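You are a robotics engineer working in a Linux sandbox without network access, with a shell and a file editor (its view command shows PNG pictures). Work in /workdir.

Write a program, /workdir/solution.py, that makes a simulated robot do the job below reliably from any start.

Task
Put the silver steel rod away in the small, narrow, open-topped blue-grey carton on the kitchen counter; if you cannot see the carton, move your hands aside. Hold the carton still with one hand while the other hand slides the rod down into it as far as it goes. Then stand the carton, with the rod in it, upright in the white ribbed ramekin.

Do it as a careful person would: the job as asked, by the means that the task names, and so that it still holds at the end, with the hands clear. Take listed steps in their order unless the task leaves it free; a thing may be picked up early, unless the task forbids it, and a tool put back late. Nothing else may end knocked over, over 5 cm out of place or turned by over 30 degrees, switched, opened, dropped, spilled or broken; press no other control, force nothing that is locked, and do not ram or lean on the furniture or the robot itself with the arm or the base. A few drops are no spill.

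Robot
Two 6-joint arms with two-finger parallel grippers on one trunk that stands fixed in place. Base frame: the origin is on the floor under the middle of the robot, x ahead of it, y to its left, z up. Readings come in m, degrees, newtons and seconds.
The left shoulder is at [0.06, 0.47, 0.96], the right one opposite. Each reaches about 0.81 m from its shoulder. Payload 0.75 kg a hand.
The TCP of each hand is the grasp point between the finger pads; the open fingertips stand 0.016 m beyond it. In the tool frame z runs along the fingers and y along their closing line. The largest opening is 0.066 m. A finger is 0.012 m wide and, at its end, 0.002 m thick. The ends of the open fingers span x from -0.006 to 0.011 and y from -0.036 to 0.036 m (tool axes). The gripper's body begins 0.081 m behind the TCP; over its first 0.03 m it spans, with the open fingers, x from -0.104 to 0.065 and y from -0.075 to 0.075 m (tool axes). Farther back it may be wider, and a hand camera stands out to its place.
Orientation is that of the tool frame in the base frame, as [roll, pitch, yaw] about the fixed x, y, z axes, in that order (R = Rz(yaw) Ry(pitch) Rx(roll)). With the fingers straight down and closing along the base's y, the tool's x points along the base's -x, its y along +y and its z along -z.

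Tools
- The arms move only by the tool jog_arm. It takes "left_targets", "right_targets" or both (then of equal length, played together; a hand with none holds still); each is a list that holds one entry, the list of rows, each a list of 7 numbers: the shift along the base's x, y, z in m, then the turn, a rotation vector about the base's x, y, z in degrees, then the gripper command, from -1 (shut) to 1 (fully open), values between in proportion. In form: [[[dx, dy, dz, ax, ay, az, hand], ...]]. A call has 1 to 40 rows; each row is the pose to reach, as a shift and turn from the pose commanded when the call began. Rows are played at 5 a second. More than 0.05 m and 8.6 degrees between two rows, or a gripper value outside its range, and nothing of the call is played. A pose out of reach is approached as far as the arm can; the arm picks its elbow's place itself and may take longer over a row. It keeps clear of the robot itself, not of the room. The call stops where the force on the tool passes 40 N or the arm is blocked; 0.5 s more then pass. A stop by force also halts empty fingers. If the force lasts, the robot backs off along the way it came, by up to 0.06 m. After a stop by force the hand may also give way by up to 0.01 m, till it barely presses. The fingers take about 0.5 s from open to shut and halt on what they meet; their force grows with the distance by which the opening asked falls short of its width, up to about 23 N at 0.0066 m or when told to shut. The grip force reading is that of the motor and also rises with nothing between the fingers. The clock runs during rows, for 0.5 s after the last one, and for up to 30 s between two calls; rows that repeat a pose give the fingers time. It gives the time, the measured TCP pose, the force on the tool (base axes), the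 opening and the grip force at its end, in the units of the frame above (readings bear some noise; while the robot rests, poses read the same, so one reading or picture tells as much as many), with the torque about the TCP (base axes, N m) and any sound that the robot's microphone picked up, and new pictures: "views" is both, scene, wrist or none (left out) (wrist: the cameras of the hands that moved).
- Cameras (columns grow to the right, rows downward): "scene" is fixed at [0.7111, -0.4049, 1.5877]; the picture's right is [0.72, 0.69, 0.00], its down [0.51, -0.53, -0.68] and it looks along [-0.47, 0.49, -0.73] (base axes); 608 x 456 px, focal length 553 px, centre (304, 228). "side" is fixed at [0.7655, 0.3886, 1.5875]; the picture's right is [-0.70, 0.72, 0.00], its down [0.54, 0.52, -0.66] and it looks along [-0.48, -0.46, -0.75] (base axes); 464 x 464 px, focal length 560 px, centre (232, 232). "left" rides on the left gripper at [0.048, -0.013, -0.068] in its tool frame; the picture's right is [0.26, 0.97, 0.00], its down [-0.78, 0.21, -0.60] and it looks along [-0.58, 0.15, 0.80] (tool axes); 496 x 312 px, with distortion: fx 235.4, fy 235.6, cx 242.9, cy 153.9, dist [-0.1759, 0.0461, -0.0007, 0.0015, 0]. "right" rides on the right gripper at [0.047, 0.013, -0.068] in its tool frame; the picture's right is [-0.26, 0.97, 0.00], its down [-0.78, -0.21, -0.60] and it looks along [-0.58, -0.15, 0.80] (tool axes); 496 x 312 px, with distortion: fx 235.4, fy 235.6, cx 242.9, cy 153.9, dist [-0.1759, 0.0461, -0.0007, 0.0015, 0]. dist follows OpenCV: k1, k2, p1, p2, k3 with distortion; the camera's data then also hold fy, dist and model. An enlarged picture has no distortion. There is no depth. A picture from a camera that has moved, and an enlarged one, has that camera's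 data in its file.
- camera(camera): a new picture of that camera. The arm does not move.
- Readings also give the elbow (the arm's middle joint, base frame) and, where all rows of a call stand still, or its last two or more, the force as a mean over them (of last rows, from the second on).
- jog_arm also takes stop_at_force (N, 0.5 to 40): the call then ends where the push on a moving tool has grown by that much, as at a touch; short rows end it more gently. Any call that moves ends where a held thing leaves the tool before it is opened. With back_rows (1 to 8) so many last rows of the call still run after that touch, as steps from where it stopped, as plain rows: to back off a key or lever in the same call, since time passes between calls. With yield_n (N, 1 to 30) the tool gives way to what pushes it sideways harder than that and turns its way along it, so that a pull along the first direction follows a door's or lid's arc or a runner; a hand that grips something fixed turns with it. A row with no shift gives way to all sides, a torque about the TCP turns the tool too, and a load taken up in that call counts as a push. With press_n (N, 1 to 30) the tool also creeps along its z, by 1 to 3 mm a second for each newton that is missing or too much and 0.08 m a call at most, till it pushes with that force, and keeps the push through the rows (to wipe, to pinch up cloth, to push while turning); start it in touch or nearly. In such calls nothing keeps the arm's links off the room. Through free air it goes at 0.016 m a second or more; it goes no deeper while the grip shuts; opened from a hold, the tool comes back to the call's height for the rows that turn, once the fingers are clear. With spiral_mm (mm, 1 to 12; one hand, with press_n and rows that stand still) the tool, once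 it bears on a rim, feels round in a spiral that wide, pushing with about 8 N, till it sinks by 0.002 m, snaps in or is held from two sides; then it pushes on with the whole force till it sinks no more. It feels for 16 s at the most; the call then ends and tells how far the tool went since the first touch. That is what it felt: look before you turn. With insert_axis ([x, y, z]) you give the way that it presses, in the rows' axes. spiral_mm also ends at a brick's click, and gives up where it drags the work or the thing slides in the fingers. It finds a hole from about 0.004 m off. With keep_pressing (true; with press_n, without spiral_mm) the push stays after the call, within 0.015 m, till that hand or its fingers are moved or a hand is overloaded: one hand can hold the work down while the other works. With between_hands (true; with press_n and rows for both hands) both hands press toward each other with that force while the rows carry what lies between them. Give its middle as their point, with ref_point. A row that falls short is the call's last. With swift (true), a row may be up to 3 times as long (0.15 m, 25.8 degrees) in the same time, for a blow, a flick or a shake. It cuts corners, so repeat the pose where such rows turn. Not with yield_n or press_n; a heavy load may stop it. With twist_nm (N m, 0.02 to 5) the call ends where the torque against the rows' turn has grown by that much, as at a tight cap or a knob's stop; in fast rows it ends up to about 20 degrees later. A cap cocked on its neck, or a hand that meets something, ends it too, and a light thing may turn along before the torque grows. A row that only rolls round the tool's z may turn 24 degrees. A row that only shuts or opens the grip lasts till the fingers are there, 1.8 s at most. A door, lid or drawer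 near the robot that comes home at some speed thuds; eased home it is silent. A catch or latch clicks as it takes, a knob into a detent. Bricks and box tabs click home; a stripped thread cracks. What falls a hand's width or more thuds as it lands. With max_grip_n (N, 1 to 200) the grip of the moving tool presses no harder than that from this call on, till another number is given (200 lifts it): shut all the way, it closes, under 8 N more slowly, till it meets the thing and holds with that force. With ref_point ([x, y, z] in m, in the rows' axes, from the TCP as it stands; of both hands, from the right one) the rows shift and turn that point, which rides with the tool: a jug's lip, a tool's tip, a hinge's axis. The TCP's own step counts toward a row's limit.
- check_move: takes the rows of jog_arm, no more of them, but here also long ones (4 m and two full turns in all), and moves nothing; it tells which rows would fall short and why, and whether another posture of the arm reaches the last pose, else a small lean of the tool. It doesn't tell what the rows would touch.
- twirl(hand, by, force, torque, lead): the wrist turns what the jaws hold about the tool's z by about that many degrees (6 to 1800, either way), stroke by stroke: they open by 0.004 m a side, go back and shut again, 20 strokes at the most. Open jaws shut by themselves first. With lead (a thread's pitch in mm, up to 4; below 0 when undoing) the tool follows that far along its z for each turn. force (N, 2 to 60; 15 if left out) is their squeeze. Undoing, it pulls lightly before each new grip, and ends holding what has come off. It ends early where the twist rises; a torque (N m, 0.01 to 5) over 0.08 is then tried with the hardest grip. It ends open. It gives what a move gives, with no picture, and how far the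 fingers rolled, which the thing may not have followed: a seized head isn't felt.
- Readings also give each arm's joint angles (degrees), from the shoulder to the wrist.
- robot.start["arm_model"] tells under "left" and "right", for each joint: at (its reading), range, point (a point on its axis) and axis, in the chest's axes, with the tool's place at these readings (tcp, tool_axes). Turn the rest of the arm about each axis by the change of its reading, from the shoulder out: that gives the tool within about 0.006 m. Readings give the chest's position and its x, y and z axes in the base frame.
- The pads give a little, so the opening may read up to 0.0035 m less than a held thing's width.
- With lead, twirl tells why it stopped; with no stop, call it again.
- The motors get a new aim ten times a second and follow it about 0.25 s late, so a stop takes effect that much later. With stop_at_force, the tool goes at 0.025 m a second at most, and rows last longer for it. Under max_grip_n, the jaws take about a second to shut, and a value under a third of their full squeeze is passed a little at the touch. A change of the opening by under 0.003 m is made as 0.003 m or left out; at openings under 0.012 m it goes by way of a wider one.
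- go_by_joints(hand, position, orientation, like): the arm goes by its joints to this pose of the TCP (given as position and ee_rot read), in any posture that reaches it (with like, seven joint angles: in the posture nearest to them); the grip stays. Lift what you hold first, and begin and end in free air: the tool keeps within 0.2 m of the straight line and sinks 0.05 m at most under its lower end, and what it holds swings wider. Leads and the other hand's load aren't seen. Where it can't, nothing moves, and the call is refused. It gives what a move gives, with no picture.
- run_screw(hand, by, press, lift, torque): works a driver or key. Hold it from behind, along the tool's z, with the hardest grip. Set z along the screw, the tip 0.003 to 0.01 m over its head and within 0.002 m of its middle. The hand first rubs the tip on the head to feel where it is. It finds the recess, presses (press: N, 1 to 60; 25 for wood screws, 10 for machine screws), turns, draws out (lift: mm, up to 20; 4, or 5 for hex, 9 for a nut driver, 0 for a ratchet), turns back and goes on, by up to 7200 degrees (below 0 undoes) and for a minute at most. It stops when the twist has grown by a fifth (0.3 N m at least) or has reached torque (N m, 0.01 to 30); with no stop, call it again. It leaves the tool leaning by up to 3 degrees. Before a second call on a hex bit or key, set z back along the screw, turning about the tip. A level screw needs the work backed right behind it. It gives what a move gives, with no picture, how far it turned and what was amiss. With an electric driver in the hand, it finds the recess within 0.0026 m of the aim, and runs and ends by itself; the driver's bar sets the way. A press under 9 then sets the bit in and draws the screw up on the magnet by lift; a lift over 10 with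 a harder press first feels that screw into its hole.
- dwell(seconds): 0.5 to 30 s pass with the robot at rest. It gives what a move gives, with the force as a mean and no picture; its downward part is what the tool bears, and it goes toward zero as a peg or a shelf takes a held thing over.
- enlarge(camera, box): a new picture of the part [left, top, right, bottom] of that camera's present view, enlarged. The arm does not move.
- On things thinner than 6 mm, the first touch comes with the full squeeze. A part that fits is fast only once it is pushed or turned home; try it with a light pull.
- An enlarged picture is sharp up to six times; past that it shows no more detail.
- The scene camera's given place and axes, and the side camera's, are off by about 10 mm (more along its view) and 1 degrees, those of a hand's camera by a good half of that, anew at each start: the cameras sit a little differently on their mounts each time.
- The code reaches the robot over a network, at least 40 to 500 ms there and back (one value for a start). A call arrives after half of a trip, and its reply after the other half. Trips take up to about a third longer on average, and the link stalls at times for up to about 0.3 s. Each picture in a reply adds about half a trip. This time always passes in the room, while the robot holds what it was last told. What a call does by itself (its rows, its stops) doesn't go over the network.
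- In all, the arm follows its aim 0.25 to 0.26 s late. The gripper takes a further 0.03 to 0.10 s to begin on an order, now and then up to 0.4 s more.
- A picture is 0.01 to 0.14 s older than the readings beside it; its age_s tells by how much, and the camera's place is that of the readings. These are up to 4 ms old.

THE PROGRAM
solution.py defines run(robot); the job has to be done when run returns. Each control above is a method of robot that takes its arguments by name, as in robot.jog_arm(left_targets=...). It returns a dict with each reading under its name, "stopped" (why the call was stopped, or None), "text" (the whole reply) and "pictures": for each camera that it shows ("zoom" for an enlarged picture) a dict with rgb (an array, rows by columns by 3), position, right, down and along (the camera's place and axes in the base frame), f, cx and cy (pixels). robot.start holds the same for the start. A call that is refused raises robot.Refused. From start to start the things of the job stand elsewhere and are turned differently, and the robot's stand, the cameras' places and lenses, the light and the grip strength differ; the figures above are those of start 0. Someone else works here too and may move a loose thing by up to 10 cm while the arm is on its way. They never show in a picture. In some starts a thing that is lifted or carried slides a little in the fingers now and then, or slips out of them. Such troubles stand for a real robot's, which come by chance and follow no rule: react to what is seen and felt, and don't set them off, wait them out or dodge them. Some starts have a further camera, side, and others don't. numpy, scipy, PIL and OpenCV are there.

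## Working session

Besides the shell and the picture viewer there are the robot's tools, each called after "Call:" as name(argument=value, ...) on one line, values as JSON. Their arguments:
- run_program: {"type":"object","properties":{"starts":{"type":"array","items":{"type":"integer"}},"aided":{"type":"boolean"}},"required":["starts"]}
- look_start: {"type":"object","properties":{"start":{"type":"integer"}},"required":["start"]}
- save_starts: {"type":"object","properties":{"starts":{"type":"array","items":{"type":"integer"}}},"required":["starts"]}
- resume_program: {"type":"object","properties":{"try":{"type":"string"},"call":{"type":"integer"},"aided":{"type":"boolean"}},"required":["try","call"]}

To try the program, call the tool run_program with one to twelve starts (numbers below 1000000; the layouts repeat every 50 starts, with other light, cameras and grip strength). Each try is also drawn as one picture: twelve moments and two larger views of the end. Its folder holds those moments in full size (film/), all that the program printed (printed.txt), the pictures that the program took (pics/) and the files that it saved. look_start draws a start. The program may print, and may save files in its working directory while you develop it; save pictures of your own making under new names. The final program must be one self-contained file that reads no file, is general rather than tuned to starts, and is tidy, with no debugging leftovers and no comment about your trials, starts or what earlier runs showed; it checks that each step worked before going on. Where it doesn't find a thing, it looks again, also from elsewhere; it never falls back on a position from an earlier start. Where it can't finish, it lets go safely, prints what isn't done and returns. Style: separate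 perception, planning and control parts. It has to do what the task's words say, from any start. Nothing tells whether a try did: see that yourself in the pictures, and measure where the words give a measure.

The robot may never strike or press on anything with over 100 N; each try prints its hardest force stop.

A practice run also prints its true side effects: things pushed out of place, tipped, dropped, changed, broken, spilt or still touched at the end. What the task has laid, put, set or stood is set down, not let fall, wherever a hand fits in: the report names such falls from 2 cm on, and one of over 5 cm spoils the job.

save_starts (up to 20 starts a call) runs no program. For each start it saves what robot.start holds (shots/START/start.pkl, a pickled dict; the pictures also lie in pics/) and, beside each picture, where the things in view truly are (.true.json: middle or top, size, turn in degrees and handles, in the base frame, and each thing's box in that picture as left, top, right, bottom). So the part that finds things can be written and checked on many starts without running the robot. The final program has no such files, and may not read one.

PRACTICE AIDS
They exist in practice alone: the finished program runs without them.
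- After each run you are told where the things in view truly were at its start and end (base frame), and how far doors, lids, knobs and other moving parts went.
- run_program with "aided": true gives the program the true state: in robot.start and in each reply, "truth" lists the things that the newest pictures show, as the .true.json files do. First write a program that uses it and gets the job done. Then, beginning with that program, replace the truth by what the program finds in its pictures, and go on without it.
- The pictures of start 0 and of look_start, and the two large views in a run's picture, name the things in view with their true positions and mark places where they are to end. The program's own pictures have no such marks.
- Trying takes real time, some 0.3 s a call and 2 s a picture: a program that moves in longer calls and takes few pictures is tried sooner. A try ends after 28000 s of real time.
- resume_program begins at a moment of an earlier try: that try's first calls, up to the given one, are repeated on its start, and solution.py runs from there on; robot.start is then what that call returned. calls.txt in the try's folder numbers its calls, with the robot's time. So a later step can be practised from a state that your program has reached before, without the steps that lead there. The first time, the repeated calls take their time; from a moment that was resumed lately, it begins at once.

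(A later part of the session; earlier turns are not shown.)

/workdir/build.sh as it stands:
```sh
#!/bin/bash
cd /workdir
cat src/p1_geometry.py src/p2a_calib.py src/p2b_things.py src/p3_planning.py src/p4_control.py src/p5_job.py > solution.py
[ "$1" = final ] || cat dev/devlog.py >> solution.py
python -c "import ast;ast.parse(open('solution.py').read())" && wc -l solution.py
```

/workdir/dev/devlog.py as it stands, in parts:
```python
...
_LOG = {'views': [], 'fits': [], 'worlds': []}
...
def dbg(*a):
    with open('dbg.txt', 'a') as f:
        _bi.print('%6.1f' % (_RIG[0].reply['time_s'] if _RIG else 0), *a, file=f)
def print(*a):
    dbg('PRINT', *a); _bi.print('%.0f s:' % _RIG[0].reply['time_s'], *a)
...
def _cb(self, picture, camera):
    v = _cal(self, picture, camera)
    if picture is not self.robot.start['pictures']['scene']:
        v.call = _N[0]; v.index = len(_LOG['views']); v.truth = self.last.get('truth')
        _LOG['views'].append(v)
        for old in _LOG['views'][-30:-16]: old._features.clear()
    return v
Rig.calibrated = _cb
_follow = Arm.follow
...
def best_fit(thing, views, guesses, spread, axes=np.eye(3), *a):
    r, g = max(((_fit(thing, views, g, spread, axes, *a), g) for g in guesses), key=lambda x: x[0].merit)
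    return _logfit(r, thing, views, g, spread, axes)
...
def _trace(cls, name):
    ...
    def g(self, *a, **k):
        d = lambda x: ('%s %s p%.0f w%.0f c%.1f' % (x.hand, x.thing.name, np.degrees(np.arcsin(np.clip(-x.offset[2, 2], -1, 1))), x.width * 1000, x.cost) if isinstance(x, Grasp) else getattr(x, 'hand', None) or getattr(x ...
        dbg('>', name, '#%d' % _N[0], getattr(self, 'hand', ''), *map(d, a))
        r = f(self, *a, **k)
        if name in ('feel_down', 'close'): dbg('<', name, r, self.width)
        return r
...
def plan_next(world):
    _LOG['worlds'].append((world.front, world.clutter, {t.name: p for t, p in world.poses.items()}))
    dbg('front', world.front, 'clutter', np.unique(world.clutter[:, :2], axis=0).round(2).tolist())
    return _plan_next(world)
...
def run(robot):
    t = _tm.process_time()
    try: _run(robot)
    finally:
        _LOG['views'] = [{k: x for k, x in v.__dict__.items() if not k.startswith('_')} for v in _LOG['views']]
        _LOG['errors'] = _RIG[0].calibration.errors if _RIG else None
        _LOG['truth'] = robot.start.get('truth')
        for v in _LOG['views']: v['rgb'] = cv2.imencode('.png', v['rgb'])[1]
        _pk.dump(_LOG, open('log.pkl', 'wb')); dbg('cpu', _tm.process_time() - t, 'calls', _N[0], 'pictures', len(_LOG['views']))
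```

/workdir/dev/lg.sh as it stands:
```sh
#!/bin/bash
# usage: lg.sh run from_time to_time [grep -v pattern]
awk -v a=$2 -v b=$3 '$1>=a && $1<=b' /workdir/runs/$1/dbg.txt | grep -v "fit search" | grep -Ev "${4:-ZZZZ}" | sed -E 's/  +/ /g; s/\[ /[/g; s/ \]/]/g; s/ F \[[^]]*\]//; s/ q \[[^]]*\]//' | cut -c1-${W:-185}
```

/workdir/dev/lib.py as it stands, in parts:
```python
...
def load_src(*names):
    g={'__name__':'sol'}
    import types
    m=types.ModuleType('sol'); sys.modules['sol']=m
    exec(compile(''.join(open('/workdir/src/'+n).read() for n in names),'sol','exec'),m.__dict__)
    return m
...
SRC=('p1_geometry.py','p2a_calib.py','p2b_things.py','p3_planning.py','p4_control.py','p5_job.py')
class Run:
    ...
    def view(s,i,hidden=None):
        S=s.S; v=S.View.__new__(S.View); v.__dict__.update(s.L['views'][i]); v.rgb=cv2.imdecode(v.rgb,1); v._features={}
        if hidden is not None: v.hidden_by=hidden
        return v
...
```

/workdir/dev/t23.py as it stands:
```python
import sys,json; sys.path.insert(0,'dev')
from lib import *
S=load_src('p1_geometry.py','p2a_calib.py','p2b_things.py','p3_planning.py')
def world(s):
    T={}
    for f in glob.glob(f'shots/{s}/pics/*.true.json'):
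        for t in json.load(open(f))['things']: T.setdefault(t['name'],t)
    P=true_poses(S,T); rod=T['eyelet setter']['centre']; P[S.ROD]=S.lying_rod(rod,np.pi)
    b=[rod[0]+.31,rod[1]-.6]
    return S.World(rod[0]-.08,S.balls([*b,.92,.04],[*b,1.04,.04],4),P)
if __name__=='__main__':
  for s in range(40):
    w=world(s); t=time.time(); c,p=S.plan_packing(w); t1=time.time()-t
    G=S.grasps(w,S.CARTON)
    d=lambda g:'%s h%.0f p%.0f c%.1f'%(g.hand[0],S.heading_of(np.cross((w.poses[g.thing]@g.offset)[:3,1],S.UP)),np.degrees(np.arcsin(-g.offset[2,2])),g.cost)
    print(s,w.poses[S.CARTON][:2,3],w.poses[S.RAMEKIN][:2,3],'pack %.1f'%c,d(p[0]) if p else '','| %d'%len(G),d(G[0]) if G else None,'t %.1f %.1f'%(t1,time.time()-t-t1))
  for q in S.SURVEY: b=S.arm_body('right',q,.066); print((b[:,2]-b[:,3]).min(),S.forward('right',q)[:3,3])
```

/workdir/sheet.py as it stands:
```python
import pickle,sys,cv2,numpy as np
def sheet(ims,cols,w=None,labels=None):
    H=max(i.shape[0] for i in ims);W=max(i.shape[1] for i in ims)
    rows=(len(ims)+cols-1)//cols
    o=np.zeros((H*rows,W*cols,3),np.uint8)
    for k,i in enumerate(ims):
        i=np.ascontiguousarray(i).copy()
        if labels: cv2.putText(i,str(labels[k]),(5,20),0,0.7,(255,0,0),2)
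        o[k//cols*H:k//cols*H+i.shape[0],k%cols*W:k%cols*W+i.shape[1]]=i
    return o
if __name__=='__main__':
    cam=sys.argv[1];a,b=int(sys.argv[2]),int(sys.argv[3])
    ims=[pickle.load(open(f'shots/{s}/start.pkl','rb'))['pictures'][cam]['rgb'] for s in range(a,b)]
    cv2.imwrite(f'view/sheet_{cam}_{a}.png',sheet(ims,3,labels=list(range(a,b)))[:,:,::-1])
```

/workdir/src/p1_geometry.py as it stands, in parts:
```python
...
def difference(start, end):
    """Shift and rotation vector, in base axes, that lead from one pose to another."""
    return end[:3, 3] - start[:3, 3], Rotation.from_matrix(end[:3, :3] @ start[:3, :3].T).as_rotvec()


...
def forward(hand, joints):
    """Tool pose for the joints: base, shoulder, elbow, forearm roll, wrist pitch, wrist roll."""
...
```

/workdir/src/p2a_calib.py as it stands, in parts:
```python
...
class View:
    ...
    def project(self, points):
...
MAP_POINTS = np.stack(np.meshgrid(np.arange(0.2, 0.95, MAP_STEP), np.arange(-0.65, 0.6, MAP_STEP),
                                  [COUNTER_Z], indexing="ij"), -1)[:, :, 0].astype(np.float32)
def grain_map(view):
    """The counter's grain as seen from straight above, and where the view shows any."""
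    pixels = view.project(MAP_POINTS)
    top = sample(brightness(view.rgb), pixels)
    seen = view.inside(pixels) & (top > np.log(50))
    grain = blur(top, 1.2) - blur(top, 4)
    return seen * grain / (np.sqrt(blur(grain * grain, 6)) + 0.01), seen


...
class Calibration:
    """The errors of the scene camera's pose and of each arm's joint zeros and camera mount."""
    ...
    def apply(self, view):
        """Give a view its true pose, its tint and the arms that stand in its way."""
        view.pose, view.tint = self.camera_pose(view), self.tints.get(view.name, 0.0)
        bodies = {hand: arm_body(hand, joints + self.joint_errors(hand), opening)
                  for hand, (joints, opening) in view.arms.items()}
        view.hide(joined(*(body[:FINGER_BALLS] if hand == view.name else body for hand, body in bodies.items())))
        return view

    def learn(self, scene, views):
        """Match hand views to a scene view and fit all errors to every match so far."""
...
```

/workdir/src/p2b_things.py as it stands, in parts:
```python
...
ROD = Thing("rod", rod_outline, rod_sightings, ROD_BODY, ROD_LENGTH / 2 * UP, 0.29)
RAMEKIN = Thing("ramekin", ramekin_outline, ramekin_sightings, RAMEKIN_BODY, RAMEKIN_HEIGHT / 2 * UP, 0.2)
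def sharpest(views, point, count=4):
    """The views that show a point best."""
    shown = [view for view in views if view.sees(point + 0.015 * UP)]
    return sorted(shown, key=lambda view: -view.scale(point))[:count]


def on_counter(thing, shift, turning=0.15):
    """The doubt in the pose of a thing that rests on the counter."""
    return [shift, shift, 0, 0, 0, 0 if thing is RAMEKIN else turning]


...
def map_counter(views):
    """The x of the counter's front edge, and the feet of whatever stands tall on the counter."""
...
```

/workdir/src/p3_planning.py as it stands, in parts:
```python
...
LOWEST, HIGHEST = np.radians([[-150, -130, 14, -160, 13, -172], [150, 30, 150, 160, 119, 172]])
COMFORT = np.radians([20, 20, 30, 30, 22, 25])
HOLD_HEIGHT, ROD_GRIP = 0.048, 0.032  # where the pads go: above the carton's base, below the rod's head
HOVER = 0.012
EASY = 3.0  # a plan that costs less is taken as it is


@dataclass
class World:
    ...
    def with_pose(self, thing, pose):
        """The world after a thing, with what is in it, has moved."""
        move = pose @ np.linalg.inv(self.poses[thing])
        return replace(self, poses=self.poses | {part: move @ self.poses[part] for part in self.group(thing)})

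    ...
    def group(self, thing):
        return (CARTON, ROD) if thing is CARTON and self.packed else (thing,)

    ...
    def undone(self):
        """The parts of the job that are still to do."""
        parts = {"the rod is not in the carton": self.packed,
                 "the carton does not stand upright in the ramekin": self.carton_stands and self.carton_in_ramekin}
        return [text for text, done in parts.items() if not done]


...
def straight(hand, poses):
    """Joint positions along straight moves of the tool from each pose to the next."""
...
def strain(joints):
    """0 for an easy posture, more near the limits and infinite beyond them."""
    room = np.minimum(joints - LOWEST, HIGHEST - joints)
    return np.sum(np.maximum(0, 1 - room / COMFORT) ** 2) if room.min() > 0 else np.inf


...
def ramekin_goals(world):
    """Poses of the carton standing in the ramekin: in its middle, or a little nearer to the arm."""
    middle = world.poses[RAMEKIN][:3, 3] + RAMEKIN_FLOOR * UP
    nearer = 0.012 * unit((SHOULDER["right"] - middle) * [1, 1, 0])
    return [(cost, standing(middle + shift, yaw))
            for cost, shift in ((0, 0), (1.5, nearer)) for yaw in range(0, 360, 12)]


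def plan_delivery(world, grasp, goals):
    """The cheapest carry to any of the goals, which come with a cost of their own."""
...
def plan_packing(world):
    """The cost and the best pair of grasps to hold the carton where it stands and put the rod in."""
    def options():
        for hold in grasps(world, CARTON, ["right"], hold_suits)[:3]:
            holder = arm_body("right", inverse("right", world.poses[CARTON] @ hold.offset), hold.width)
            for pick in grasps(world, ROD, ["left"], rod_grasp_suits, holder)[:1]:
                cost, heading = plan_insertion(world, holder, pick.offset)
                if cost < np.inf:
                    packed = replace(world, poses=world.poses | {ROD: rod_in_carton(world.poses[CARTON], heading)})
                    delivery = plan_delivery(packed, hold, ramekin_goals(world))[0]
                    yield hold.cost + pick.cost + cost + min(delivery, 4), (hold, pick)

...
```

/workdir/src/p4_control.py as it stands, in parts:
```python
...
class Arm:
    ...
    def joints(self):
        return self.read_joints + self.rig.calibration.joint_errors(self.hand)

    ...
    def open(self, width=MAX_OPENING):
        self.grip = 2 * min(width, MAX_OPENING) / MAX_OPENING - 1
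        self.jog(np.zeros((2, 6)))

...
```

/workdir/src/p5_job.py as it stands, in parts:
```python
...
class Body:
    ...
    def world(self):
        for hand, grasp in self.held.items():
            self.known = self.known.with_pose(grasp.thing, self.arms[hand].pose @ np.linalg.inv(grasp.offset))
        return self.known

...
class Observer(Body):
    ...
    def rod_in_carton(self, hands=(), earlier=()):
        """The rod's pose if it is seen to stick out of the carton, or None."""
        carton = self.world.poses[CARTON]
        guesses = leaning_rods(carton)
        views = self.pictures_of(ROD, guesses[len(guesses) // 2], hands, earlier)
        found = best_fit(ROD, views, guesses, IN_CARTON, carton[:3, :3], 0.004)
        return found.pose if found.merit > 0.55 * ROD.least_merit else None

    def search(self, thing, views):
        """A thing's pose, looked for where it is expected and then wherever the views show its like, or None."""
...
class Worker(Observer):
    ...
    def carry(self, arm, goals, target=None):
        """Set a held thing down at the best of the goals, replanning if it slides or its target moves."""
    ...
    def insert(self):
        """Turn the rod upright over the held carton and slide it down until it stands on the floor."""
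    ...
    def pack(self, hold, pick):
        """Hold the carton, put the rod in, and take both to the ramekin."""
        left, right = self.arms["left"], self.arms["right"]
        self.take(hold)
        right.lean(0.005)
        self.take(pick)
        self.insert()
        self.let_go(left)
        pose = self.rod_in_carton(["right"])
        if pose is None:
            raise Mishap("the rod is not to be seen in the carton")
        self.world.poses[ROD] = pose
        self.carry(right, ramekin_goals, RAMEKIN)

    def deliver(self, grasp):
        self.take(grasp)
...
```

```bash
cd /workdir; W=210 dev/lg.sh 014_start9 215 350 | head -70
```

```text
 224.8 #88 left at [0.5619 0.1236 1.0634] miss [-0.3 -0.7 0.5] [-0.1 0.1 -0.] w 0.0097
 224.8 fit slip_in rod [39, 40, 41] q 0.51 seen 1.99 m 0.45 mid [0.5578 0.1123 1.0315] z [-0.009 0. -1.] yaw -105 d [1.3 0.7 0.3] [0. 0. -0.4] TRUE [1. -4. 0.] 163.0 179
 224.8 > feel_down #91 left 
 229.2 #92 left at [0.5622 0.1239 1.0484] miss [0.1 -0.4 1.1] [-0. -0.1 -0.1] w 0.0097
 231.8 #93 left at [0.5616 0.1241 1.0309] miss [-0.6 -0.2 -1.6] [0.1 0.1 -0.2] w 0.0097
 234.4 #94 left at [0.5618 0.1249 1.0143] miss [-0.4 0.6 -0.5] [0.1 0.1 0.] w 0.0097
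 237.0 #95 left at [0.562 0.1248 0.9995] miss [-0.1 0.5 1.2] [-0.1 -0.2 0.] w 0.0097
 239.5 #96 left at [0.5619 0.1247 0.9896] miss [-0.2 0.4 -1.2] [-0. 0.2 0.1] w 0.0097
 241.5 #97 left at [0.562 0.1246 0.9883] miss [-0.1 0.3 2.7] [-0.1 -0.1 0.1] w 0.0097
 243.4 #98 left at [0.5617 0.1246 0.9865] miss [-0.4 0.3 2.2] [-0. -0.5 -0.] w 0.0097
 245.4 #99 left at [0.5629 0.1243 0.9865] miss [0.8 0. 4.] [-0.5 0.1 0.2] w 0.0097
 246.4 < feel_down 0.0016825365599562082 0.0097
 246.4 > let_go #100 left
 253.0 #103 left at [0.573 0.1665 0.985] miss [-1.3 -1.3 -1.2] [0.5 0.6 -0.1] w 0.0378
 255.6 #104 left at [0.5661 0.1742 1.0373] miss [2. 0.3 1.2] [-0. -0.1 -0.2] w 0.0378
 262.0 #105 left at [0.272 0.4521 1.1579] miss [-1.6 0.8 18.4] [-0. -0. -2.1] w 0.0378
 262.0 fit rod_in_carton rod [42, 43] q 0.38 seen 1.13 m 0.30 mid [0.5586 0.1136 0.9548] z [-0.006 0.029 -1.] yaw -49 d [0.6 -3.2 0.5] [3.1 -0.2 -0.] TRUE [1. -2. 1.] 163.0 180
 262.0 > carry #107 right ramekin
 262.0 fit shift_of ramekin [44, 45] q 0.47 seen 1.00 m 0.36 mid [0.535 -0.0596 0.913] z [0. 0. 1.] yaw 0 d [0. 0. 0.] [0. 0. 0.] TRUE [-1. -4. -0.] -84.0 0
 268.0 #110 right at [0.5541 0.1114 1.0106] miss [1.4 2.8 7.4] [0.3 -0.1 0.2] w 0.0309
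 268.0 fit slip_in carton [46, 47] q 0.43 seen 1.65 m 0.36 mid [0.5589 0.116 0.9912] z [0.01 -0.03 1.] yaw 131 d [0.3 0.2 0.2] [-0.2 0. 0.1] TRUE [1. -3. 0.] -47.0 0
 268.0 fit shift_of ramekin [48, 49] q 0.47 seen 1.00 m 0.36 mid [0.5351 -0.0596 0.913] z [0. 0. 1.] yaw 0 d [0. 0. 0.] [0. 0. 0.] TRUE [-1. -4. -0.] -84.0 0
 271.5 STOPPED time_s: 271.5 | left_position: [0.2688, 0.4532, 1.155] | left_ee_rot: [-179.7, -0.6, 174.0] | left_ft_force: [2.0, -0.1, 3.1] | left_ft_torque: [0.04, 0.21, -0.01] | left_gripper_width: 0.0378 | 
 271.5 #115 right at [0.554 0.106 1.002] miss [25. 167.2 -1.1] [1.3 0.8 21.9] w 0.0308
 271.5 PRINT Trouble: the right arm was stopped: stopped in row 4 (right hand): the force on the tool passed its limit at 40 N (the readings are from after the stop); the commanded pose is now the measured one.
 271.5 > withdraw #115 
 271.5 > let_go #115 left
 271.5 > put_back #115 right
 273.3 #116 right at [0.5541 0.1061 1.002] miss [0.1 0.1 0.] [0. 0. -0.] w 0.0308
 275.6 #117 right at [0.5528 0.1094 0.9607] miss [-0.8 -0.1 -13.8] [-1. 0.5 0.] w 0.0308
 275.6 > feel_down #117 right 
 277.8 #118 right at [0.5536 0.1089 0.9508] miss [0. -0.6 0.3] [0.1 0.2 -0.2] w 0.0308
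 279.8 #119 right at [0.5529 0.1091 0.9451] miss [-0.7 -0.4 -1.7] [-0. 0. 0.2] w 0.0308
 282.1 #120 right at [0.5547 0.1098 0.945] miss [1. 0.3 3.9] [0.3 -0.4 0.1] w 0.0308
 284.1 #121 right at [0.5544 0.1092 0.9446] miss [0.8 -0.3 3.6] [0.4 -0.4 0.1] w 0.0309
 285.0 < feel_down 0.00011550875852817458 0.0309
 285.0 > let_go #122 right
 290.6 #125 right at [0.5238 0.084 0.9697] miss [0.3 2.7 5.2] [0.1 -0.4 -0.2] w 0.0588
 292.9 #126 right at [0.5174 0.0712 1.0149] miss [1.6 -0.9 0.5] [0.2 0.2 -0.1] w 0.0588
 302.9 #128 right at [0.2355 -0.5931 1.1451] miss [-0.1 -0.1 5.6] [0.2 -0.7 0.1] w 0.0588
 302.9 > find #128 ramekin carton rod
 302.9 fit examine ramekin [51] q 0.46 seen 1.00 m 0.36 mid [0.5351 -0.0596 0.913] z [0. 0. 1.] yaw 0 d [0. -0. 0.] [0. 0. 0.] TRUE [-1. -4. -0.] -84.0 0
 302.9 fit examine carton [52] q 0.62 seen 0.92 m 0.47 mid [0.559 0.1124 0.925] z [0. 0. 1.] yaw 131 d [0.3 -0.1 0.] [0. 0. -0.4] TRUE [1. -3. 0.] -47.0 0
 302.9 fit rod_in_carton rod [53] q 0.62 seen 0.57 m 0.41 mid [0.5558 0.1191 0.9547] z [0.037 -0.093 -0.995] yaw -49 d [0.8 -0.4 1.1] [-1.5 -0.6 0.] TRUE [-0. -3. 1.] 164.0 172
 302.9 front 0.3 clutter [[0.42, -0.33], [0.45, -0.36], [0.45, -0.33], [0.48, -0.45], [0.48, -0.42], [0.48, -0.39], [0.48, -0.36], [0.51, -0.45], [0.51, -0.42], [0.51, -0.39], [0.54, -0.45], [0.54, -0.42], [0.5
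 302.9 > deliver #132 left carton p45 w22 c0.1
 302.9 > take #132 left carton p45 w22 c0.1
 313.6 #134 left at [0.5244 0.1464 1.0153] miss [-1.4 0.6 -13.7] [0.4 1.3 -0.3] w 0.0498
 313.6 fit shift_of carton [54, 55] q 0.61 seen 1.49 m 0.51 mid [0.5594 0.1116 0.925] z [0. 0. 1.] yaw 132 d [0.4 -0.8 0.] [0. 0. 0.4] TRUE [1. -3. 0.] -47.0 0
 316.8 #137 left at [0.5337 0.1394 0.9894] miss [0.7 -0.7 1.3] [0.1 -0.1 0.2] w 0.0498
 319.0 #138 left at [0.5349 0.1387 0.9774] miss [-1. 0.8 -1.6] [0.1 0.1 -0.] w 0.0498
 319.0 fit shift_of carton [56, 57] q 0.57 seen 1.69 m 0.48 mid [0.5595 0.1113 0.925] z [0. 0. 1.] yaw 132 d [0.1 -0.2 0.] [0. 0. 0.1] TRUE [1. -4. 0.] -47.0 0
 322.3 #141 left at [0.5511 0.1205 0.9548] miss [-0.5 0.3 0.1] [0.2 -0.2 -0.2] w 0.0498
 324.7 #142 left at [0.5575 0.1153 0.9457] miss [0.4 1.4 -1.5] [-0. -0. 0.1] w 0.0498
 326.5 #143 left at [0.5564 0.1129 0.9473] miss [-0.8 -1. 0.1] [-0.1 0. -0.] w 0.0498
 326.5 > close #143 left 
 329.4 < close None 0.0211
 329.4 fit take carton [58, 59] q 0.45 seen 1.50 m 0.37 mid [0.5565 0.11 0.925] z [0.003 0.003 1.] yaw 131 d [-1.8 -0.2 0.] [-0. -0. -0.4] TRUE [0. -3. -1.] -49.0 1
 329.4 > carry #146 left ramekin
 329.4 fit shift_of ramekin [60, 61] q 0.39 seen 1.49 m 0.33 mid [0.535 -0.0596 0.913] z [0. 0. 1.] yaw 0 d [-0. 0. 0.] [0. 0. 0.] TRUE [-1. -4. -0.] -84.0 0
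 334.0 #149 left at [0.5588 0.1133 1.] miss [2.2 1. -6.8] [0.8 0.5 0.4] w 0.0211
 334.0 fit slip_in carton [62, 63] q 0.53 seen 1.57 m 0.44 mid [0.5591 0.1108 0.9784] z [-0.002 -0.023 1.] yaw 131 d [-1.4 0.1 -0.4] [-0.1 0. 1.4] TRUE [0. -3. 0.] -48.0 1
 334.0 fit shift_of ramekin [64, 65] q 0.45 seen 1.92 m 0.39 mid [0.535 -0.0597 0.913] z [0. 0. 1.] yaw 0 d [0. -0.1 0.] [0. 0. 0.] TRUE [-1. -4. -0.] -84.0 0
 343.1 #155 left at [0.5363 -0.0567 1.0077] miss [1.3 0.6 0.9] [0.3 -0.5 0.3] w 0.0211
 343.1 fit slip_in carton [66, 67] q 0.51 seen 1.49 m 0.43 mid [0.5374 -0.0595 0.9858] z [-0.022 -0.017 1.] yaw 131 d [0. 0.1 0.6] [0. -0.1 0.] TRUE [-1. -4. -0.] -48.0 1
 343.1 fit shift_of ramekin [68, 69] q 0.45 seen 1.09 m 0.36 mid [0.5363 -0.0592 0.913] z [0. 0. 1.] yaw 0 d [1.3 0.5 0.] [0. 0. 0.] TRUE [0. -3. -0.] -84.0 0
 343.1 > feel_down #159 left 
 347.0 STOPPED time_s: 347.0 | left_position: [0.5368, -0.0533, 0.9861] | left_ee_rot: [-177.9, 43.9, 135.3] | left_ft_force: [13.9, -15.0, 4.9] | left_ft_torque: [0.28, 0.23, 0.03] | left_gripper_width: 0.0211
 347.0 #160 left at [0.5348 -0.0579 0.9874] miss [0.4 -1.5 -4.3] [0.8 0.2 -0.4] w 0.0211
 347.0 PRINT Trouble: the left arm was stopped: stopped in row 6 (left hand): the force on the tool passed its limit at 40 N (the readings are from after the stop); the commanded pose is now the measured one.
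```

```bash
cd /workdir; grep -B3 -A1 STOPPED runs/014_start9/dbg.txt | grep -E "STOPPED|at \[" | sed -E 's/  +/ /g' | cut -c1-330; echo; grep -h " at \[" runs/01[34]_*/dbg.txt | python -c "
import sys,re,numpy as np
R=[]
for l in sys.stdin:
    F=eval(re.search(r'F (\[[^]]*\])',l).group(1)); q=np.array(re.search(r' q \[([^]]*)\]',l).group(1).split(),float)
    R.append((np.linalg.norm(F),*q))
R=np.array(R); np.set_printoptions(suppress=True,precision=0,linewidth=200)
print(R[np.argsort(-R[:,0])[:25]])
"
```

```text
 268.0 #110 right at [0.5541 0.1114 1.0106] miss [1.4 2.8 7.4] [ 0.3 -0.1 0.2] F [10.3, 15.3, 4.2] w 0.0309 q [ 52. -22. 18. -18. 30. 20.]
 271.5 STOPPED time_s: 271.5 | left_position: [0.2688, 0.4532, 1.155] | left_ee_rot: [-179.7, -0.6, 174.0] | left_ft_force: [2.0, -0.1, 3.1] | left_ft_torque: [0.04, 0.21, -0.01] | left_gripper_width: 0.0378 | left_gripper_force: 0.1 | left_joint angles: [4.4, -24.9, 0.0, 95.9, 0.3, 109.6, -1.5] | left_elbow: [-0.0119, 0.4751, 1
 271.5 #115 right at [0.554 0.106 1.002] miss [ 25. 167.2 -1.1] [ 1.3 0.8 21.9] F [-21.0, -30.8, -4.3] w 0.0308 q [ 52. -23. 22. -20. 29. 23.]
 347.0 STOPPED time_s: 347.0 | left_position: [0.5368, -0.0533, 0.9861] | left_ee_rot: [-177.9, 43.9, 135.3] | left_ft_force: [13.9, -15.0, 4.9] | left_ft_torque: [0.28, 0.23, 0.03] | left_gripper_width: 0.0211 | left_gripper_force: 14.2 | left_joint angles: [47.7, 51.0, 0.0, 33.8, 0.0, 51.3, 2.1] | left_elbow: [0.242, 0.27, 1.1
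 347.0 #160 left at [ 0.5348 -0.0579 0.9874] miss [ 0.4 -1.5 -4.3] [ 0.8 0.2 -0.4] F [13.9, -15.0, 4.9] w 0.0211 q [-48. -28. 22. 0. 51. -1.]
 424.9 STOPPED time_s: 424.9 | left_position: [0.5358, -0.0528, 0.9813] | left_ee_rot: [-177.9, 44.3, 135.1] | left_ft_force: [-15.3, 16.7, -6.2] | left_ft_torque: [-0.2, -0.22, 0.05] | left_gripper_width: 0.0209 | left_gripper_force: 14.4 | left_joint angles: [47.7, 49.9, 0.0, 37.0, 0.1, 48.9, 1.9] | left_elbow: [0.2401, 0.272,
 424.9 #206 left at [ 0.5338 -0.0575 0.9827] miss [ 0.5 -2.3 -5.7] [ 0.6 0.5 -0.2] F [-15.3, 16.7, -6.2] w 0.0209 q [-48. -29. 25. 0. 48. -1.]
 503.8 #253 left at [ 0.5349 -0.0573 0.9782] miss [ 0.8 -1.2 -9.8] [0.1 0.4 0.3] F [21.2, -22.0, 2.8] w 0.0209 q [-48. -29. 27. 1. 47. -2.]
 505.3 STOPPED time_s: 505.3 | left_position: [0.536, -0.0518, 0.9688] | left_ee_rot: [-178.1, 44.4, 135.7] | left_ft_force: [-14.5, 15.6, -5.9] | left_ft_torque: [-0.21, -0.25, -0.01] | left_gripper_width: 0.0209 | left_gripper_force: 14.2 | left_joint angles: [47.8, 49.4, 0.0, 40.4, -0.8, 45.9, 3.0] | left_elbow: [0.2391, 0.27
 505.3 #254 left at [ 0.534 -0.0566 0.9702] miss [-0.1 -0.4 8. ] [0.3 0.6 0.3] F [-14.5, 15.6, -5.9] w 0.0209 q [-48. -29. 29. 1. 46. -2.]
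 582.2 STOPPED time_s: 582.2 | left_position: [0.5366, -0.0532, 0.9794] | left_ee_rot: [-177.8, 44.0, 135.7] | left_ft_force: [-16.2, 16.7, -7.2] | left_ft_torque: [-0.24, -0.28, -0.01] | left_gripper_width: 0.0209 | left_gripper_force: 14.2 | left_joint angles: [47.7, 50.5, 0.0, 36.0, -0.2, 49.5, 2.6] | left_elbow: [0.241, 0.27
 582.2 #300 left at [ 0.5346 -0.0579 0.9807] miss [ 0.1 -1.2 -14. ] [ 0.8 0.8 -0. ] F [-16.2, 16.7, -7.2] w 0.0209 q [-48. -28. 24. 1. 49. -2.]

[[  38.   52.  -23.   22.  -20.   29.   23.]
 [  33.  -48.  -28.   18.    1.   54.   -2.]
 [  32.   52.  -23.   22.  -20.   29.   23.]
 [  31.  -48.  -29.   27.    1.   47.   -2.]
 [  27.  -48.  -27.   18.    1.   54.   -1.]
 [  25.   52.  -21.   28.  -27.   20.   30.]
 [  24.  -48.  -28.   24.    1.   49.   -2.]
 [  24.  -15.  -26.   35.  -67.   70.   91.]
 [  24.  -51.  -27.   41.   69.   50.  -87.]
 [  24.  -34.  -40.   47.  -29.   72.   72.]
 [  24.   54.  -36.   36.  -14.   47.   20.]
 [  23.  -48.  -29.   25.    0.   48.   -1.]
 [  23.  -32.  -42.   44.  -29.   79.   72.]
 [  23.  -34.  -40.   47.  -29.   72.   73.]
 [  23.   52.  -22.   28.  -27.   21.   28.]
 [  23.  -37.  -31.   40.    7.   26.   -8.]
 [  23.   27.  -51.   40.   27.   85. -147.]
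 [  23.  -27.  -51.   40.  -27.   85.  148.]
 [  23.  -27.  -51.   40.  -27.   85.  148.]
 [  22.   27.  -52.   42.   27.   84. -148.]
 [  22.  -51.  -27.   39.   68.   50.  -86.]
 [  22.   62.  -48.   47.  -47.   77. -126.]
 [  22.   27.  -51.   40.   27.   85. -148.]
 [  22.  -48.  -29.   29.    1.   46.   -2.]
 [  22.  -27.  -51.   41.  -27.   85.  148.]]
```

```bash
cd /workdir; cat > dev/t31.py <<'E'
import sys; sys.path.insert(0,'dev')
from lib import *
import re
S=load_src(*SRC)
def J(hand,q):
    p=S.forward(hand,q); return np.array([np.r_[S.difference(p,S.forward(hand,q+1e-5*e))] for e in np.eye(6)]).T/1e-5
for q,F,T in [([-48,-28,22,0,51,-1],[13.9,-15,4.9],[.28,.23,.03]),([-48,-29,25,0,48,-1],[-15.3,16.7,-6.2],[-.2,-.22,.05]),([-48,-29,29,1,46,-2],[-14.5,15.6,-5.9],[-.21,-.25,-.01])]:
    print(J('left',np.radians(q)).T@np.r_[F,T])
R=[]
for f in glob.glob('runs/01[1-4]_*/dbg.txt'):
  for l in open(f):
    if ' at [' not in l: continue
    F=eval(re.search(r'F (\[[^]]*\])',l).group(1)); q=np.array(re.search(r' q \[([^]]*)\]',l).group(1).split(),float)
    h='left' if ' left at' in l else 'right'
    j=J(h,np.radians(q)); R.append((q,np.array(F),j))
# torque at the joints if the moment were nil
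T=np.array([j.T@np.r_[F,0,0,0] for q,F,j in R]); print(len(R),np.percentile(abs(T),[50,90,99],axis=0))
import itertools
SG=np.array(list(itertools.product((-1,1),repeat=6)))
for tf in ([.3,2.2,1.4,.1,.25,.1],):
    out=[]
    for q,F,j in R:
        A=np.linalg.inv(j.T)[:3]*tf
        out.append((np.linalg.norm(SG@A.T,axis=1).max(),np.linalg.norm(F),*q))
    out=np.array(out); np.set_printoptions(precision=0); print(out[np.argsort(-out[:,0])[:200:8]])
    print(np.percentile(out[:,1]/out[:,0],[50,90,99,100])*100, np.percentile(out[:,0],[10,50,90]))
E
python dev/t31.py
```

```text
[ 0.238 -2.43  -4.044  0.065 -3.223 -0.01 ]
[-0.089  3.424  5.124  0.004  3.743 -0.013]
[-0.195  3.75   5.33  -0.018  3.559  0.035]
1563 [[0.527 0.876 1.475 0.234 0.859 0.   ]
 [2.095 2.058 3.809 0.764 2.604 0.   ]
 [3.436 3.304 5.496 1.34  4.361 0.   ]]
[[  56.   19.   52.  -22.   18.  -18.   30.   20.]
 [  46.   32.   52.  -23.   22.  -20.   29.   23.]
 [  37.   23.   52.  -22.   28.  -27.   21.   28.]
 [  35.    3.   52.  -21.   30.  -29.   19.   32.]
 [  30.   20.  -29.  -40.   34.  -41.   83.   72.]
 [  28.    8.  -15.  -24.   35.  -91.   90.  100.]
 [  27.   18.  -15.  -23.   36.  -91.   90.  103.]
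 [  27.   21.   42.  -33.   38.   33.   52.  -52.]
 [  27.   16.  -14.  -26.   38.  -67.   70.   94.]
 [  26.   15.  -32.  -34.   39.  -44.   72.   78.]
 [  26.   16.  -32.  -33.   40.  -43.   72.   78.]
 [  26.   16.  -27.  -52.   40.  -27.   85.  148.]
 [  26.    9.   27.  -51.   40.   27.   85. -147.]
 [  26.   13.  -27.  -51.   40.  -27.   85.  148.]
 [  26.   18.  -27.  -51.   40.  -27.   85.  147.]
 [  25.   18.   42.  -33.   41.   34.   50.  -53.]
 [  25.   14.  -27.  -51.   41.  -26.   85.  148.]
 [  25.    9.   27.  -52.   41.   27.   85. -148.]
 [  25.    6.   27.  -51.   41.   27.   85. -148.]
 [  25.    6.  -27.  -51.   41.  -27.   85.  148.]
 [  25.    4.  -37.  -31.   42.    8.   24.   -9.]
 [  24.    7.  -11.  -30.   43.  -68.   72.   96.]
 [  23.   17.  -11.  -32.   44.  -67.   73.   95.]
 [  22.    5.  -33.  -50.   46.  -28.   82.   69.]
 [  22.    2.  -62.  -48.   46.   46.   77.  126.]]
[ 37.  76.  96. 110.] [13. 16. 25.]
```

```bash
cd /workdir; cat > dev/t32.py <<'E'
import sys,glob,re,numpy as np
np.set_printoptions(suppress=True,precision=0,linewidth=200)
R=[]
for f in sorted(glob.glob('runs/'+sys.argv[1]+'/dbg.txt')):
  n=len(R)
  for l in open(f):
    if ' at [' not in l: continue
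    F=eval(re.search(r'F (\[[^]]*\])',l).group(1)); q=np.array(re.search(r' q \[([^]]*)\]',l).group(1).split(),float)
    R.append((np.linalg.norm(F),*q))
  A=np.array(R[n:]); print(f[5:-8],'min elbow %.0f'%A[:,3].min(),'max F*sin %.1f'%np.percentile(A[:,0]*np.sin(np.radians(A[:,3])),98),'maxF %.0f'%A[:,0].max(),end=' | ')
R=np.array(R); print()
for a in range(15,100,5):
    m=(R[:,3]>=a)&(R[:,3]<a+5)
    if m.any(): print(a,m.sum(),np.percentile(R[m,0],[50,90,100]))
E
python dev/t32.py '01[34]_*'; sed -n 1,200p dev/t24.py
```

```text
013_start0 min elbow 31 max F*sin 13.1 maxF 24 | 013_start1 min elbow 39 max F*sin 15.3 maxF 24 | 013_start3 min elbow 41 max F*sin 14.1 maxF 22 | 013_start4 min elbow 40 max F*sin 14.0 maxF 22 | 013_start5 min elbow 38 max F*sin 14.4 maxF 24 | 013_start6 min elbow 35 max F*sin 12.9 maxF 21 | 014_start10 min elbow 39 max F*sin 12.6 maxF 17 | 014_start11 min elbow 41 max F*sin 13.5 maxF 22 | 014_start12 min elbow 40 max F*sin 13.9 maxF 23 | 014_start5 min elbow 40 max F*sin 12.5 maxF 23 | 014_start6 min elbow 35 max F*sin 12.8 maxF 24 | 014_start7 min elbow 40 max F*sin 13.5 maxF 17 | 014_start8 min elbow 40 max F*sin 13.4 maxF 21 | 014_start9 min elbow 18 max F*sin 15.0 maxF 38 | 
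15 3 [27. 32. 33.]
20 10 [16. 33. 38.]
25 12 [19. 25. 31.]
30 7 [ 5. 15. 19.]
35 40 [16. 21. 24.]
40 65 [12. 22. 24.]
45 110 [ 8. 18. 24.]
50 79 [ 8. 16. 22.]
55 128 [ 7. 14. 18.]
60 116 [ 7. 13. 18.]
65 58 [ 6. 13. 16.]
70 202 [ 6. 12. 15.]
75 70 [ 5. 11. 15.]
80 76 [ 4. 10. 12.]
85 155 [ 4.  8. 13.]
90 16 [4. 7. 8.]
95 27 [ 4.  8. 11.]
import sys; sys.path.insert(0,'dev')
from t23 import *
d=lambda w,g:'%s h%.0f p%.0f w%.0f c%.1f'%(g.hand[0],S.heading_of(np.cross((w.poses[g.thing]@g.offset)[:3,1],S.UP)),np.degrees(np.arcsin(-g.offset[2,2])),g.width*1000,g.cost)
for s in range(40):
    w=world(s); t=time.time(); r=S.plan_next(w); t=time.time()-t
    if r is None: print(s,None,t); continue
    if r[0]=='pack': print(s,'pack',d(w,r[1][0]),'%.1f'%S.plan_packing(w)[0],'t %.1f'%t)
    else:
        g,goals=r[1]; c,(goal,_)=S.plan_delivery(w,g,goals); w2=w.with_pose(g.thing,goal)
        print(s,'move',g.thing.name,d(w,g),goal[:2,3],'yaw %.0f'%S.heading_of(goal[:3,0]),'carry %.1f'%c,'pack %.1f -> %.1f'%(S.plan_packing(w)[0],S.plan_packing(w2)[0]),'t %.1f'%t)
```

```bash
cd /workdir; for r in runs/014_*; do echo $r $(stat -c '%w' $r/solution.py | cut -c12-19) first $(ls -tr --time-style=full-iso -l $r/pics | sed -n 2p | awk '{print substr($7,1,8)}') dbg $(stat -c '%w %y' $r/dbg.txt | cut -c12-19,47-55) $(tail -1 $r/dbg.txt | cut -c1-60); done; cat dev/t23.py | head -30
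```

```text
runs/014_start10 12:51:03 first 00:00:00 dbg 12:51:04 12:53:46 153.5 fit shift_of rod [28, 29] q 0.39 seen 1.12 m 0.31
runs/014_start11 12:51:22 first 00:00:00 dbg 12:51:22 13:04:17 421.7 cpu 62.540101903 calls 181 pictures 74
runs/014_start12 12:51:21 first 00:00:00 dbg 12:51:22 12:56:10 156.6 #61 left at [0.501 0.044 0.9691] miss [-1.2 0.6
runs/014_start5 12:51:23 first 00:00:00 dbg 12:51:24 13:03:51 378.9 cpu 62.95595634199999 calls 168 pictures 72
runs/014_start6 12:51:04 first 00:00:00 dbg 12:51:05 13:03:20 377.6 cpu 62.81549891 calls 177 pictures 74
runs/014_start7 12:51:03 first 00:00:00 dbg 12:51:04 13:05:13 497.7 cpu 69.081802733 calls 216 pictures 88
runs/014_start8 12:51:23 first 00:00:00 dbg 12:51:24 13:03:57 390.5 cpu 70.655304075 calls 170 pictures 74
runs/014_start9 12:51:04 first 00:00:00 dbg 12:51:05 13:08:03 691.6 cpu 82.071180649 calls 364 pictures 154
import sys,json; sys.path.insert(0,'dev')
from lib import *
S=load_src('p1_geometry.py','p2a_calib.py','p2b_things.py','p3_planning.py')
def world(s):
    T={}
    for f in glob.glob(f'shots/{s}/pics/*.true.json'):
        for t in json.load(open(f))['things']: T.setdefault(t['name'],t)
    P=true_poses(S,T); rod=T['eyelet setter']['centre']; P[S.ROD]=S.lying_rod(rod,np.pi)
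    b=[rod[0]+.31,rod[1]-.6]
    return S.World(rod[0]-.08,S.balls([*b,.92,.04],[*b,1.04,.04],4),P)
if __name__=='__main__':
  for s in range(40):
    w=world(s); t=time.time(); c,p=S.plan_packing(w); t1=time.time()-t
    G=S.grasps(w,S.CARTON)
    d=lambda g:'%s h%.0f p%.0f c%.1f'%(g.hand[0],S.heading_of(np.cross((w.poses[g.thing]@g.offset)[:3,1],S.UP)),np.degrees(np.arcsin(-g.offset[2,2])),g.cost)
    print(s,w.poses[S.CARTON][:2,3],w.poses[S.RAMEKIN][:2,3],'pack %.1f'%c,d(p[0]) if p else '','| %d'%len(G),d(G[0]) if G else None,'t %.1f %.1f'%(t1,time.time()-t-t1))
  for q in S.SURVEY: b=S.arm_body('right',q,.066); print((b[:,2]-b[:,3]).min(),S.forward('right',q)[:3,3])
```

```bash
cd /workdir; python - <<'E'
p='/workdir/dev/devlog.py'; s=open(p).read()
s=s.replace('''        _LOG['views'].append(v)
        for old in _LOG['views'][-30:-16]: old._features.clear()
    return v
''','''        _LOG['views'].append({k: x for k, x in v.__dict__.items() if not k.startswith('_')} | {'rgb': cv2.imencode('.png', v.rgb)[1]})
    return v
_apply = Calibration.apply
def _ap(self, v):
    _apply(self, v)
    if hasattr(v, 'index'): _LOG['views'][v.index].update(pose=v.pose, tint=v.tint, hidden_by=v.hidden_by)
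    return v
Calibration.apply = _ap
def _rss():
    import resource; return 'rss %d' % (resource.getrusage(resource.RUSAGE_SELF).ru_maxrss // 1024)
''')
s=s.replace('''        _LOG['views'] = [{k: x for k, x in v.__dict__.items() if not k.startswith('_')} for v in _LOG['views']]
''','').replace('''        for v in _LOG['views']: v['rgb'] = cv2.imencode('.png', v['rgb'])[1]
''','').replace("'pictures', len(_LOG['views']))","'pictures', len(_LOG['views']), _rss())")
s=s.replace("dbg('front', world.front,","dbg(_rss(), 'front', world.front,")
open(p,'w').write(s)

p='/workdir/src/p3_planning.py'; s=open(p).read()
s=s.replace('''COMFORT = np.radians([20, 20, 30, 30, 22, 25])
''','''COMFORT = np.radians([20, 20, 30, 30, 22, 25])
BENT_ELBOW = np.radians(37)  # with a straighter elbow, the joints' friction reads as a force that stops the arm
''')
s=s.replace('''    return np.sum(np.maximum(0, 1 - room / COMFORT) ** 2) if room.min() > 0 else np.inf
''','''    if room.min() < 0:
        return np.inf
    return np.sum(np.maximum(0, 1 - room / COMFORT) ** 2) + 40 * max(0, BENT_ELBOW - joints[2])
''')
s=s.replace("yield hold.cost + pick.cost + cost + min(delivery, 4), (hold, pick)","yield hold.cost + pick.cost + cost + min(delivery, REGRASP), (hold, pick)")
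s=s.replace('''EASY = 3.0  # a plan that costs less is taken as it is
''','''EASY = 3.0  # a plan that costs less is taken as it is
REGRASP = 4.0  # the cost of letting go of the carton and taking it anew
''')
open(p,'w').write(s)
p='/workdir/src/p5_job.py'; s=open(p).read()
s=s.replace('''        self.world.poses[ROD] = pose
        self.carry(right, ramekin_goals, RAMEKIN)
''','''        self.world.poses[ROD] = pose
        if plan_delivery(self.world, self.held["right"], ramekin_goals(self.world))[0] < REGRASP:
            self.carry(right, ramekin_goals, RAMEKIN)
''')
open(p,'w').write(s)
E
cat > dev/t33.py <<'E'
import sys; sys.path.insert(0,'dev')
from t23 import *
d=lambda w,g:'%s p%.0f w%.0f c%.1f'%(g.hand[0],np.degrees(np.arcsin(-g.offset[2,2])),g.width*1000,g.cost)
def elbow(h,poses): return np.degrees(min(q[2] for q in S.straight(h,poses)))
def chain(w,tag):
    out=[]; t=time.time()
    for k in range(7):
        if not w.undone(): out.append('DONE'); break
        r=S.plan_next(w)
        if r is None: out.append('STUCK'); break
        if r[0]=='pack':
            hold,pick=r[1]; c=S.plan_packing(w)[0]
            w=S.replace(w,poses=w.poses|{S.ROD:S.rod_in_carton(w.poses[S.CARTON],0)})
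            c2,p=S.plan_delivery(w,hold,S.ramekin_goals(w)); txt='pack %s %.1f'%(d(w,hold),c)
            if c2<S.REGRASP: txt+=' carry %.1f e%.0f'%(c2,elbow('right',[w.poses[S.CARTON]@hold.offset,*p[1]])); w=w.with_pose(S.CARTON,p[0])
        else:
            g=r[1][0]; goals=r[1][1] if r[0]=='move' else S.ramekin_goals(w)
            c,p=S.plan_delivery(w,g,goals); txt='%s %s %s %.1f e%.0f'%(r[0],g.thing.name[0],d(w,g),c,elbow(g.hand,[w.poses[g.thing]@g.offset,*p[1]])); w=w.with_pose(g.thing,p[0])
        out.append(txt)
    print(tag,' | '.join(out),'t%.0f'%(time.time()-t),flush=True)
if __name__=='__main__':
    for s in range(int(sys.argv[1]),int(sys.argv[2])): chain(world(s),s)
E
(python dev/t33.py 0 20 > /tmp/a.txt & python dev/t33.py 20 40 > /tmp/b.txt; wait); cat /tmp/a.txt /tmp/b.txt
```

```text
0 pack r p20 w22 c0.9 2.6 carry 1.6 e66 | DONE t2
1 move c l p25 w32 c0.2 0.3 e38 | pack r p25 w22 c0.0 0.9 carry 0.9 e52 | DONE t4
2 move c l p45 w22 c0.0 0.4 e46 | pack r p25 w22 c0.0 0.9 carry 0.9 e70 | DONE t5
3 move c l p60 w22 c0.0 0.4 e52 | pack r p25 w22 c0.0 0.9 carry 0.9 e59 | DONE t5
4 move c r p45 w22 c0.0 0.2 e49 | pack r p25 w22 c0.0 1.0 carry 1.0 e66 | DONE t7
5 move c l p60 w22 c0.0 0.5 e52 | pack r p25 w22 c0.0 0.9 carry 0.9 e59 | DONE t5
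6 move c l p25 w32 c0.2 0.3 e63 | pack r p25 w22 c0.0 0.9 carry 0.9 e58 | DONE t5
7 move c l p25 w22 c0.0 0.3 e58 | pack r p25 w22 c0.0 0.8 carry 0.8 e56 | DONE t4
8 move c l p60 w22 c0.0 0.4 e49 | pack r p25 w22 c0.0 1.0 carry 1.0 e56 | DONE t7
9 move c l p60 w22 c0.0 0.4 e52 | pack r p25 w22 c0.0 0.8 carry 0.8 e59 | DONE t3
10 move c l p35 w32 c0.2 2.5 e35 | pack r p25 w22 c0.0 0.9 carry 0.9 e73 | DONE t5
11 pack r p20 w22 c0.5 1.7 carry 1.3 e76 | DONE t2
12 move c l p35 w22 c0.4 0.7 e38 | pack r p25 w22 c0.0 1.0 carry 1.0 e68 | DONE t5
13 move c l p35 w22 c0.1 0.8 e37 | pack r p25 w22 c0.0 0.9 carry 0.9 e58 | DONE t4
14 move c l p25 w22 c0.0 0.5 e52 | pack r p25 w22 c0.0 0.9 carry 0.9 e61 | DONE t5
15 pack r p20 w22 c0.5 1.9 carry 1.4 e96 | DONE t2
16 move c l p25 w22 c0.0 0.3 e67 | pack r p25 w22 c0.0 0.9 carry 0.9 e66 | DONE t6
17 move c l p25 w22 c0.0 0.2 e73 | pack r p25 w22 c0.0 1.0 carry 1.0 e71 | DONE t7
18 pack r p25 w22 c0.0 0.9 carry 0.9 e51 | DONE t2
19 pack r p25 w22 c0.0 1.4 carry 1.1 e61 | DONE t2
20 pack r p20 w22 c0.3 1.5 carry 1.0 e89 | DONE t1
21 move c l p60 w32 c0.2 0.4 e54 | pack r p25 w22 c0.0 1.0 carry 1.0 e66 | DONE t6
22 move c l p60 w22 c0.0 0.5 e49 | pack r p25 w22 c0.0 0.9 carry 0.9 e56 | DONE t5
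23 move c l p45 w32 c0.2 0.5 e42 | pack r p25 w22 c0.0 0.9 carry 0.9 e58 | DONE t4
24 pack r p25 w22 c0.0 1.0 carry 1.0 e54 | DONE t2
25 move c l p60 w22 c0.0 0.5 e49 | pack r p25 w22 c0.0 0.9 carry 0.9 e56 | DONE t4
26 pack r p25 w32 c0.2 1.3 carry 1.1 e62 | DONE t2
27 move c l p60 w22 c0.0 0.6 e51 | pack r p25 w22 c0.0 1.0 carry 1.0 e71 | DONE t7
28 move c l p60 w22 c0.0 0.4 e44 | pack r p25 w22 c0.0 1.0 carry 1.0 e66 | DONE t8
29 move c l p35 w32 c2.5 1.0 e39 | pack r p25 w22 c0.0 1.0 carry 1.0 e73 | DONE t5
30 pack r p25 w32 c1.0 2.6 carry 1.6 e71 | DONE t1
31 pack r p25 w22 c0.0 1.1 carry 1.0 e52 | DONE t2
32 move c l p45 w32 c0.2 0.4 e55 | pack r p25 w32 c2.5 3.9 carry 1.0 e54 | DONE t10
33 move c l p60 w22 c0.0 0.6 e45 | pack r p25 w22 c0.0 0.9 carry 0.9 e53 | DONE t6
34 move c l p45 w22 c0.0 0.5 e44 | pack r p25 w22 c0.0 0.9 carry 0.9 e58 | DONE t4
35 move c l p60 w22 c0.0 0.5 e41 | pack r p25 w22 c0.0 1.0 carry 1.0 e66 | DONE t6
36 pack r p25 w22 c0.0 0.9 carry 0.9 e52 | DONE t2
37 move c l p45 w22 c0.0 0.6 e42 | pack r p25 w22 c0.0 0.8 carry 0.8 e68 | DONE t4
38 pack r p25 w22 c0.0 1.6 carry 1.1 e44 | DONE t1
39 move c l p45 w22 c0.0 0.4 e37 | pack r p25 w22 c0.0 0.9 carry 0.9 e58 | DONE t5
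```

```bash
cd /workdir; cat > dev/t34.py <<'E'
import sys; sys.path.insert(0,'dev')
from lib import *
import resource
rss=lambda t:print(t,resource.getrusage(resource.RUSAGE_SELF).ru_maxrss//1024,'%.1f'%time.process_time())
S=load_src(*SRC); rss('load')
R=Run(S,'014_start6'); V=[R.view(i) for i in range(13)]; del R.L['views']; rss('views')
C=S.Calibration()
for v in V: C.apply(v)
C.learn(V[12],V[:12]); rss('learn'); print(C.errors-R.L['errors'])
f,feet=S.map_counter([V[12]]+V[:12]); rss('map')
for t in (S.CARTON,S.ROD,S.RAMEKIN):
    g=t.sightings(V[12:],f); rss('sight')
    for G in g: S.best_fit(t,V[12:],G,S.on_counter(t,.016,.4))
    rss('fit')
for t in (S.CARTON,S.ROD,S.RAMEKIN):
    g=t.sightings(V,f); rss('sight all')
    for G in g: S.best_fit(t,S.sharpest(V,G[0][:3,3]),G,S.on_counter(t,.016,.4))
    rss('fit')
E
python dev/t34.py
```

```text
load 132 0.6
views 136 0.7
learn 252 6.0
[0. 0. 0. 0. 0. 0. 0. 0. 0. 0. 0. 0. 0. 0. 0. 0. 0. 0. 0. 0. 0. 0. 0. 0. 0. 0. 0. 0. 0. 0.]
map 252 6.4
sight 252 6.5
fit 252 10.1
sight 252 10.9
fit 252 12.2
sight 252 12.2
fit 252 12.4
sight all 252 12.8
fit 293 28.7
sight all 352 29.8
fit 352 34.6
sight all 371 35.0
fit 383 35.8
```

```bash
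cd /workdir; python - <<'E'
p='/workdir/src/p2a_calib.py'; s=open(p).read()
s=s.replace('''    pixels = view.project(MAP_POINTS)
''','''    pixels = cv2.resize(np.float32(view.project(MAP_POINTS[2::5, 2::5])), None, fx=5, fy=5)
''')
open(p,'w').write(s)
E
python dev/t34.py 2>&1 | head -6; ./build.sh
```

```text
load 132 0.6
views 136 0.6
learn 187 4.7
[-0.  0. -0.  0.  0. -0.  0.  0. -0. -0. -0.  0.  0. -0. -0. -0.  0.  0. -0.  0. -0. -0. -0. -0.  0. -0.  0.  0. -0. -0.]
map 187 5.2
sight 188 5.3
1667 solution.py
```

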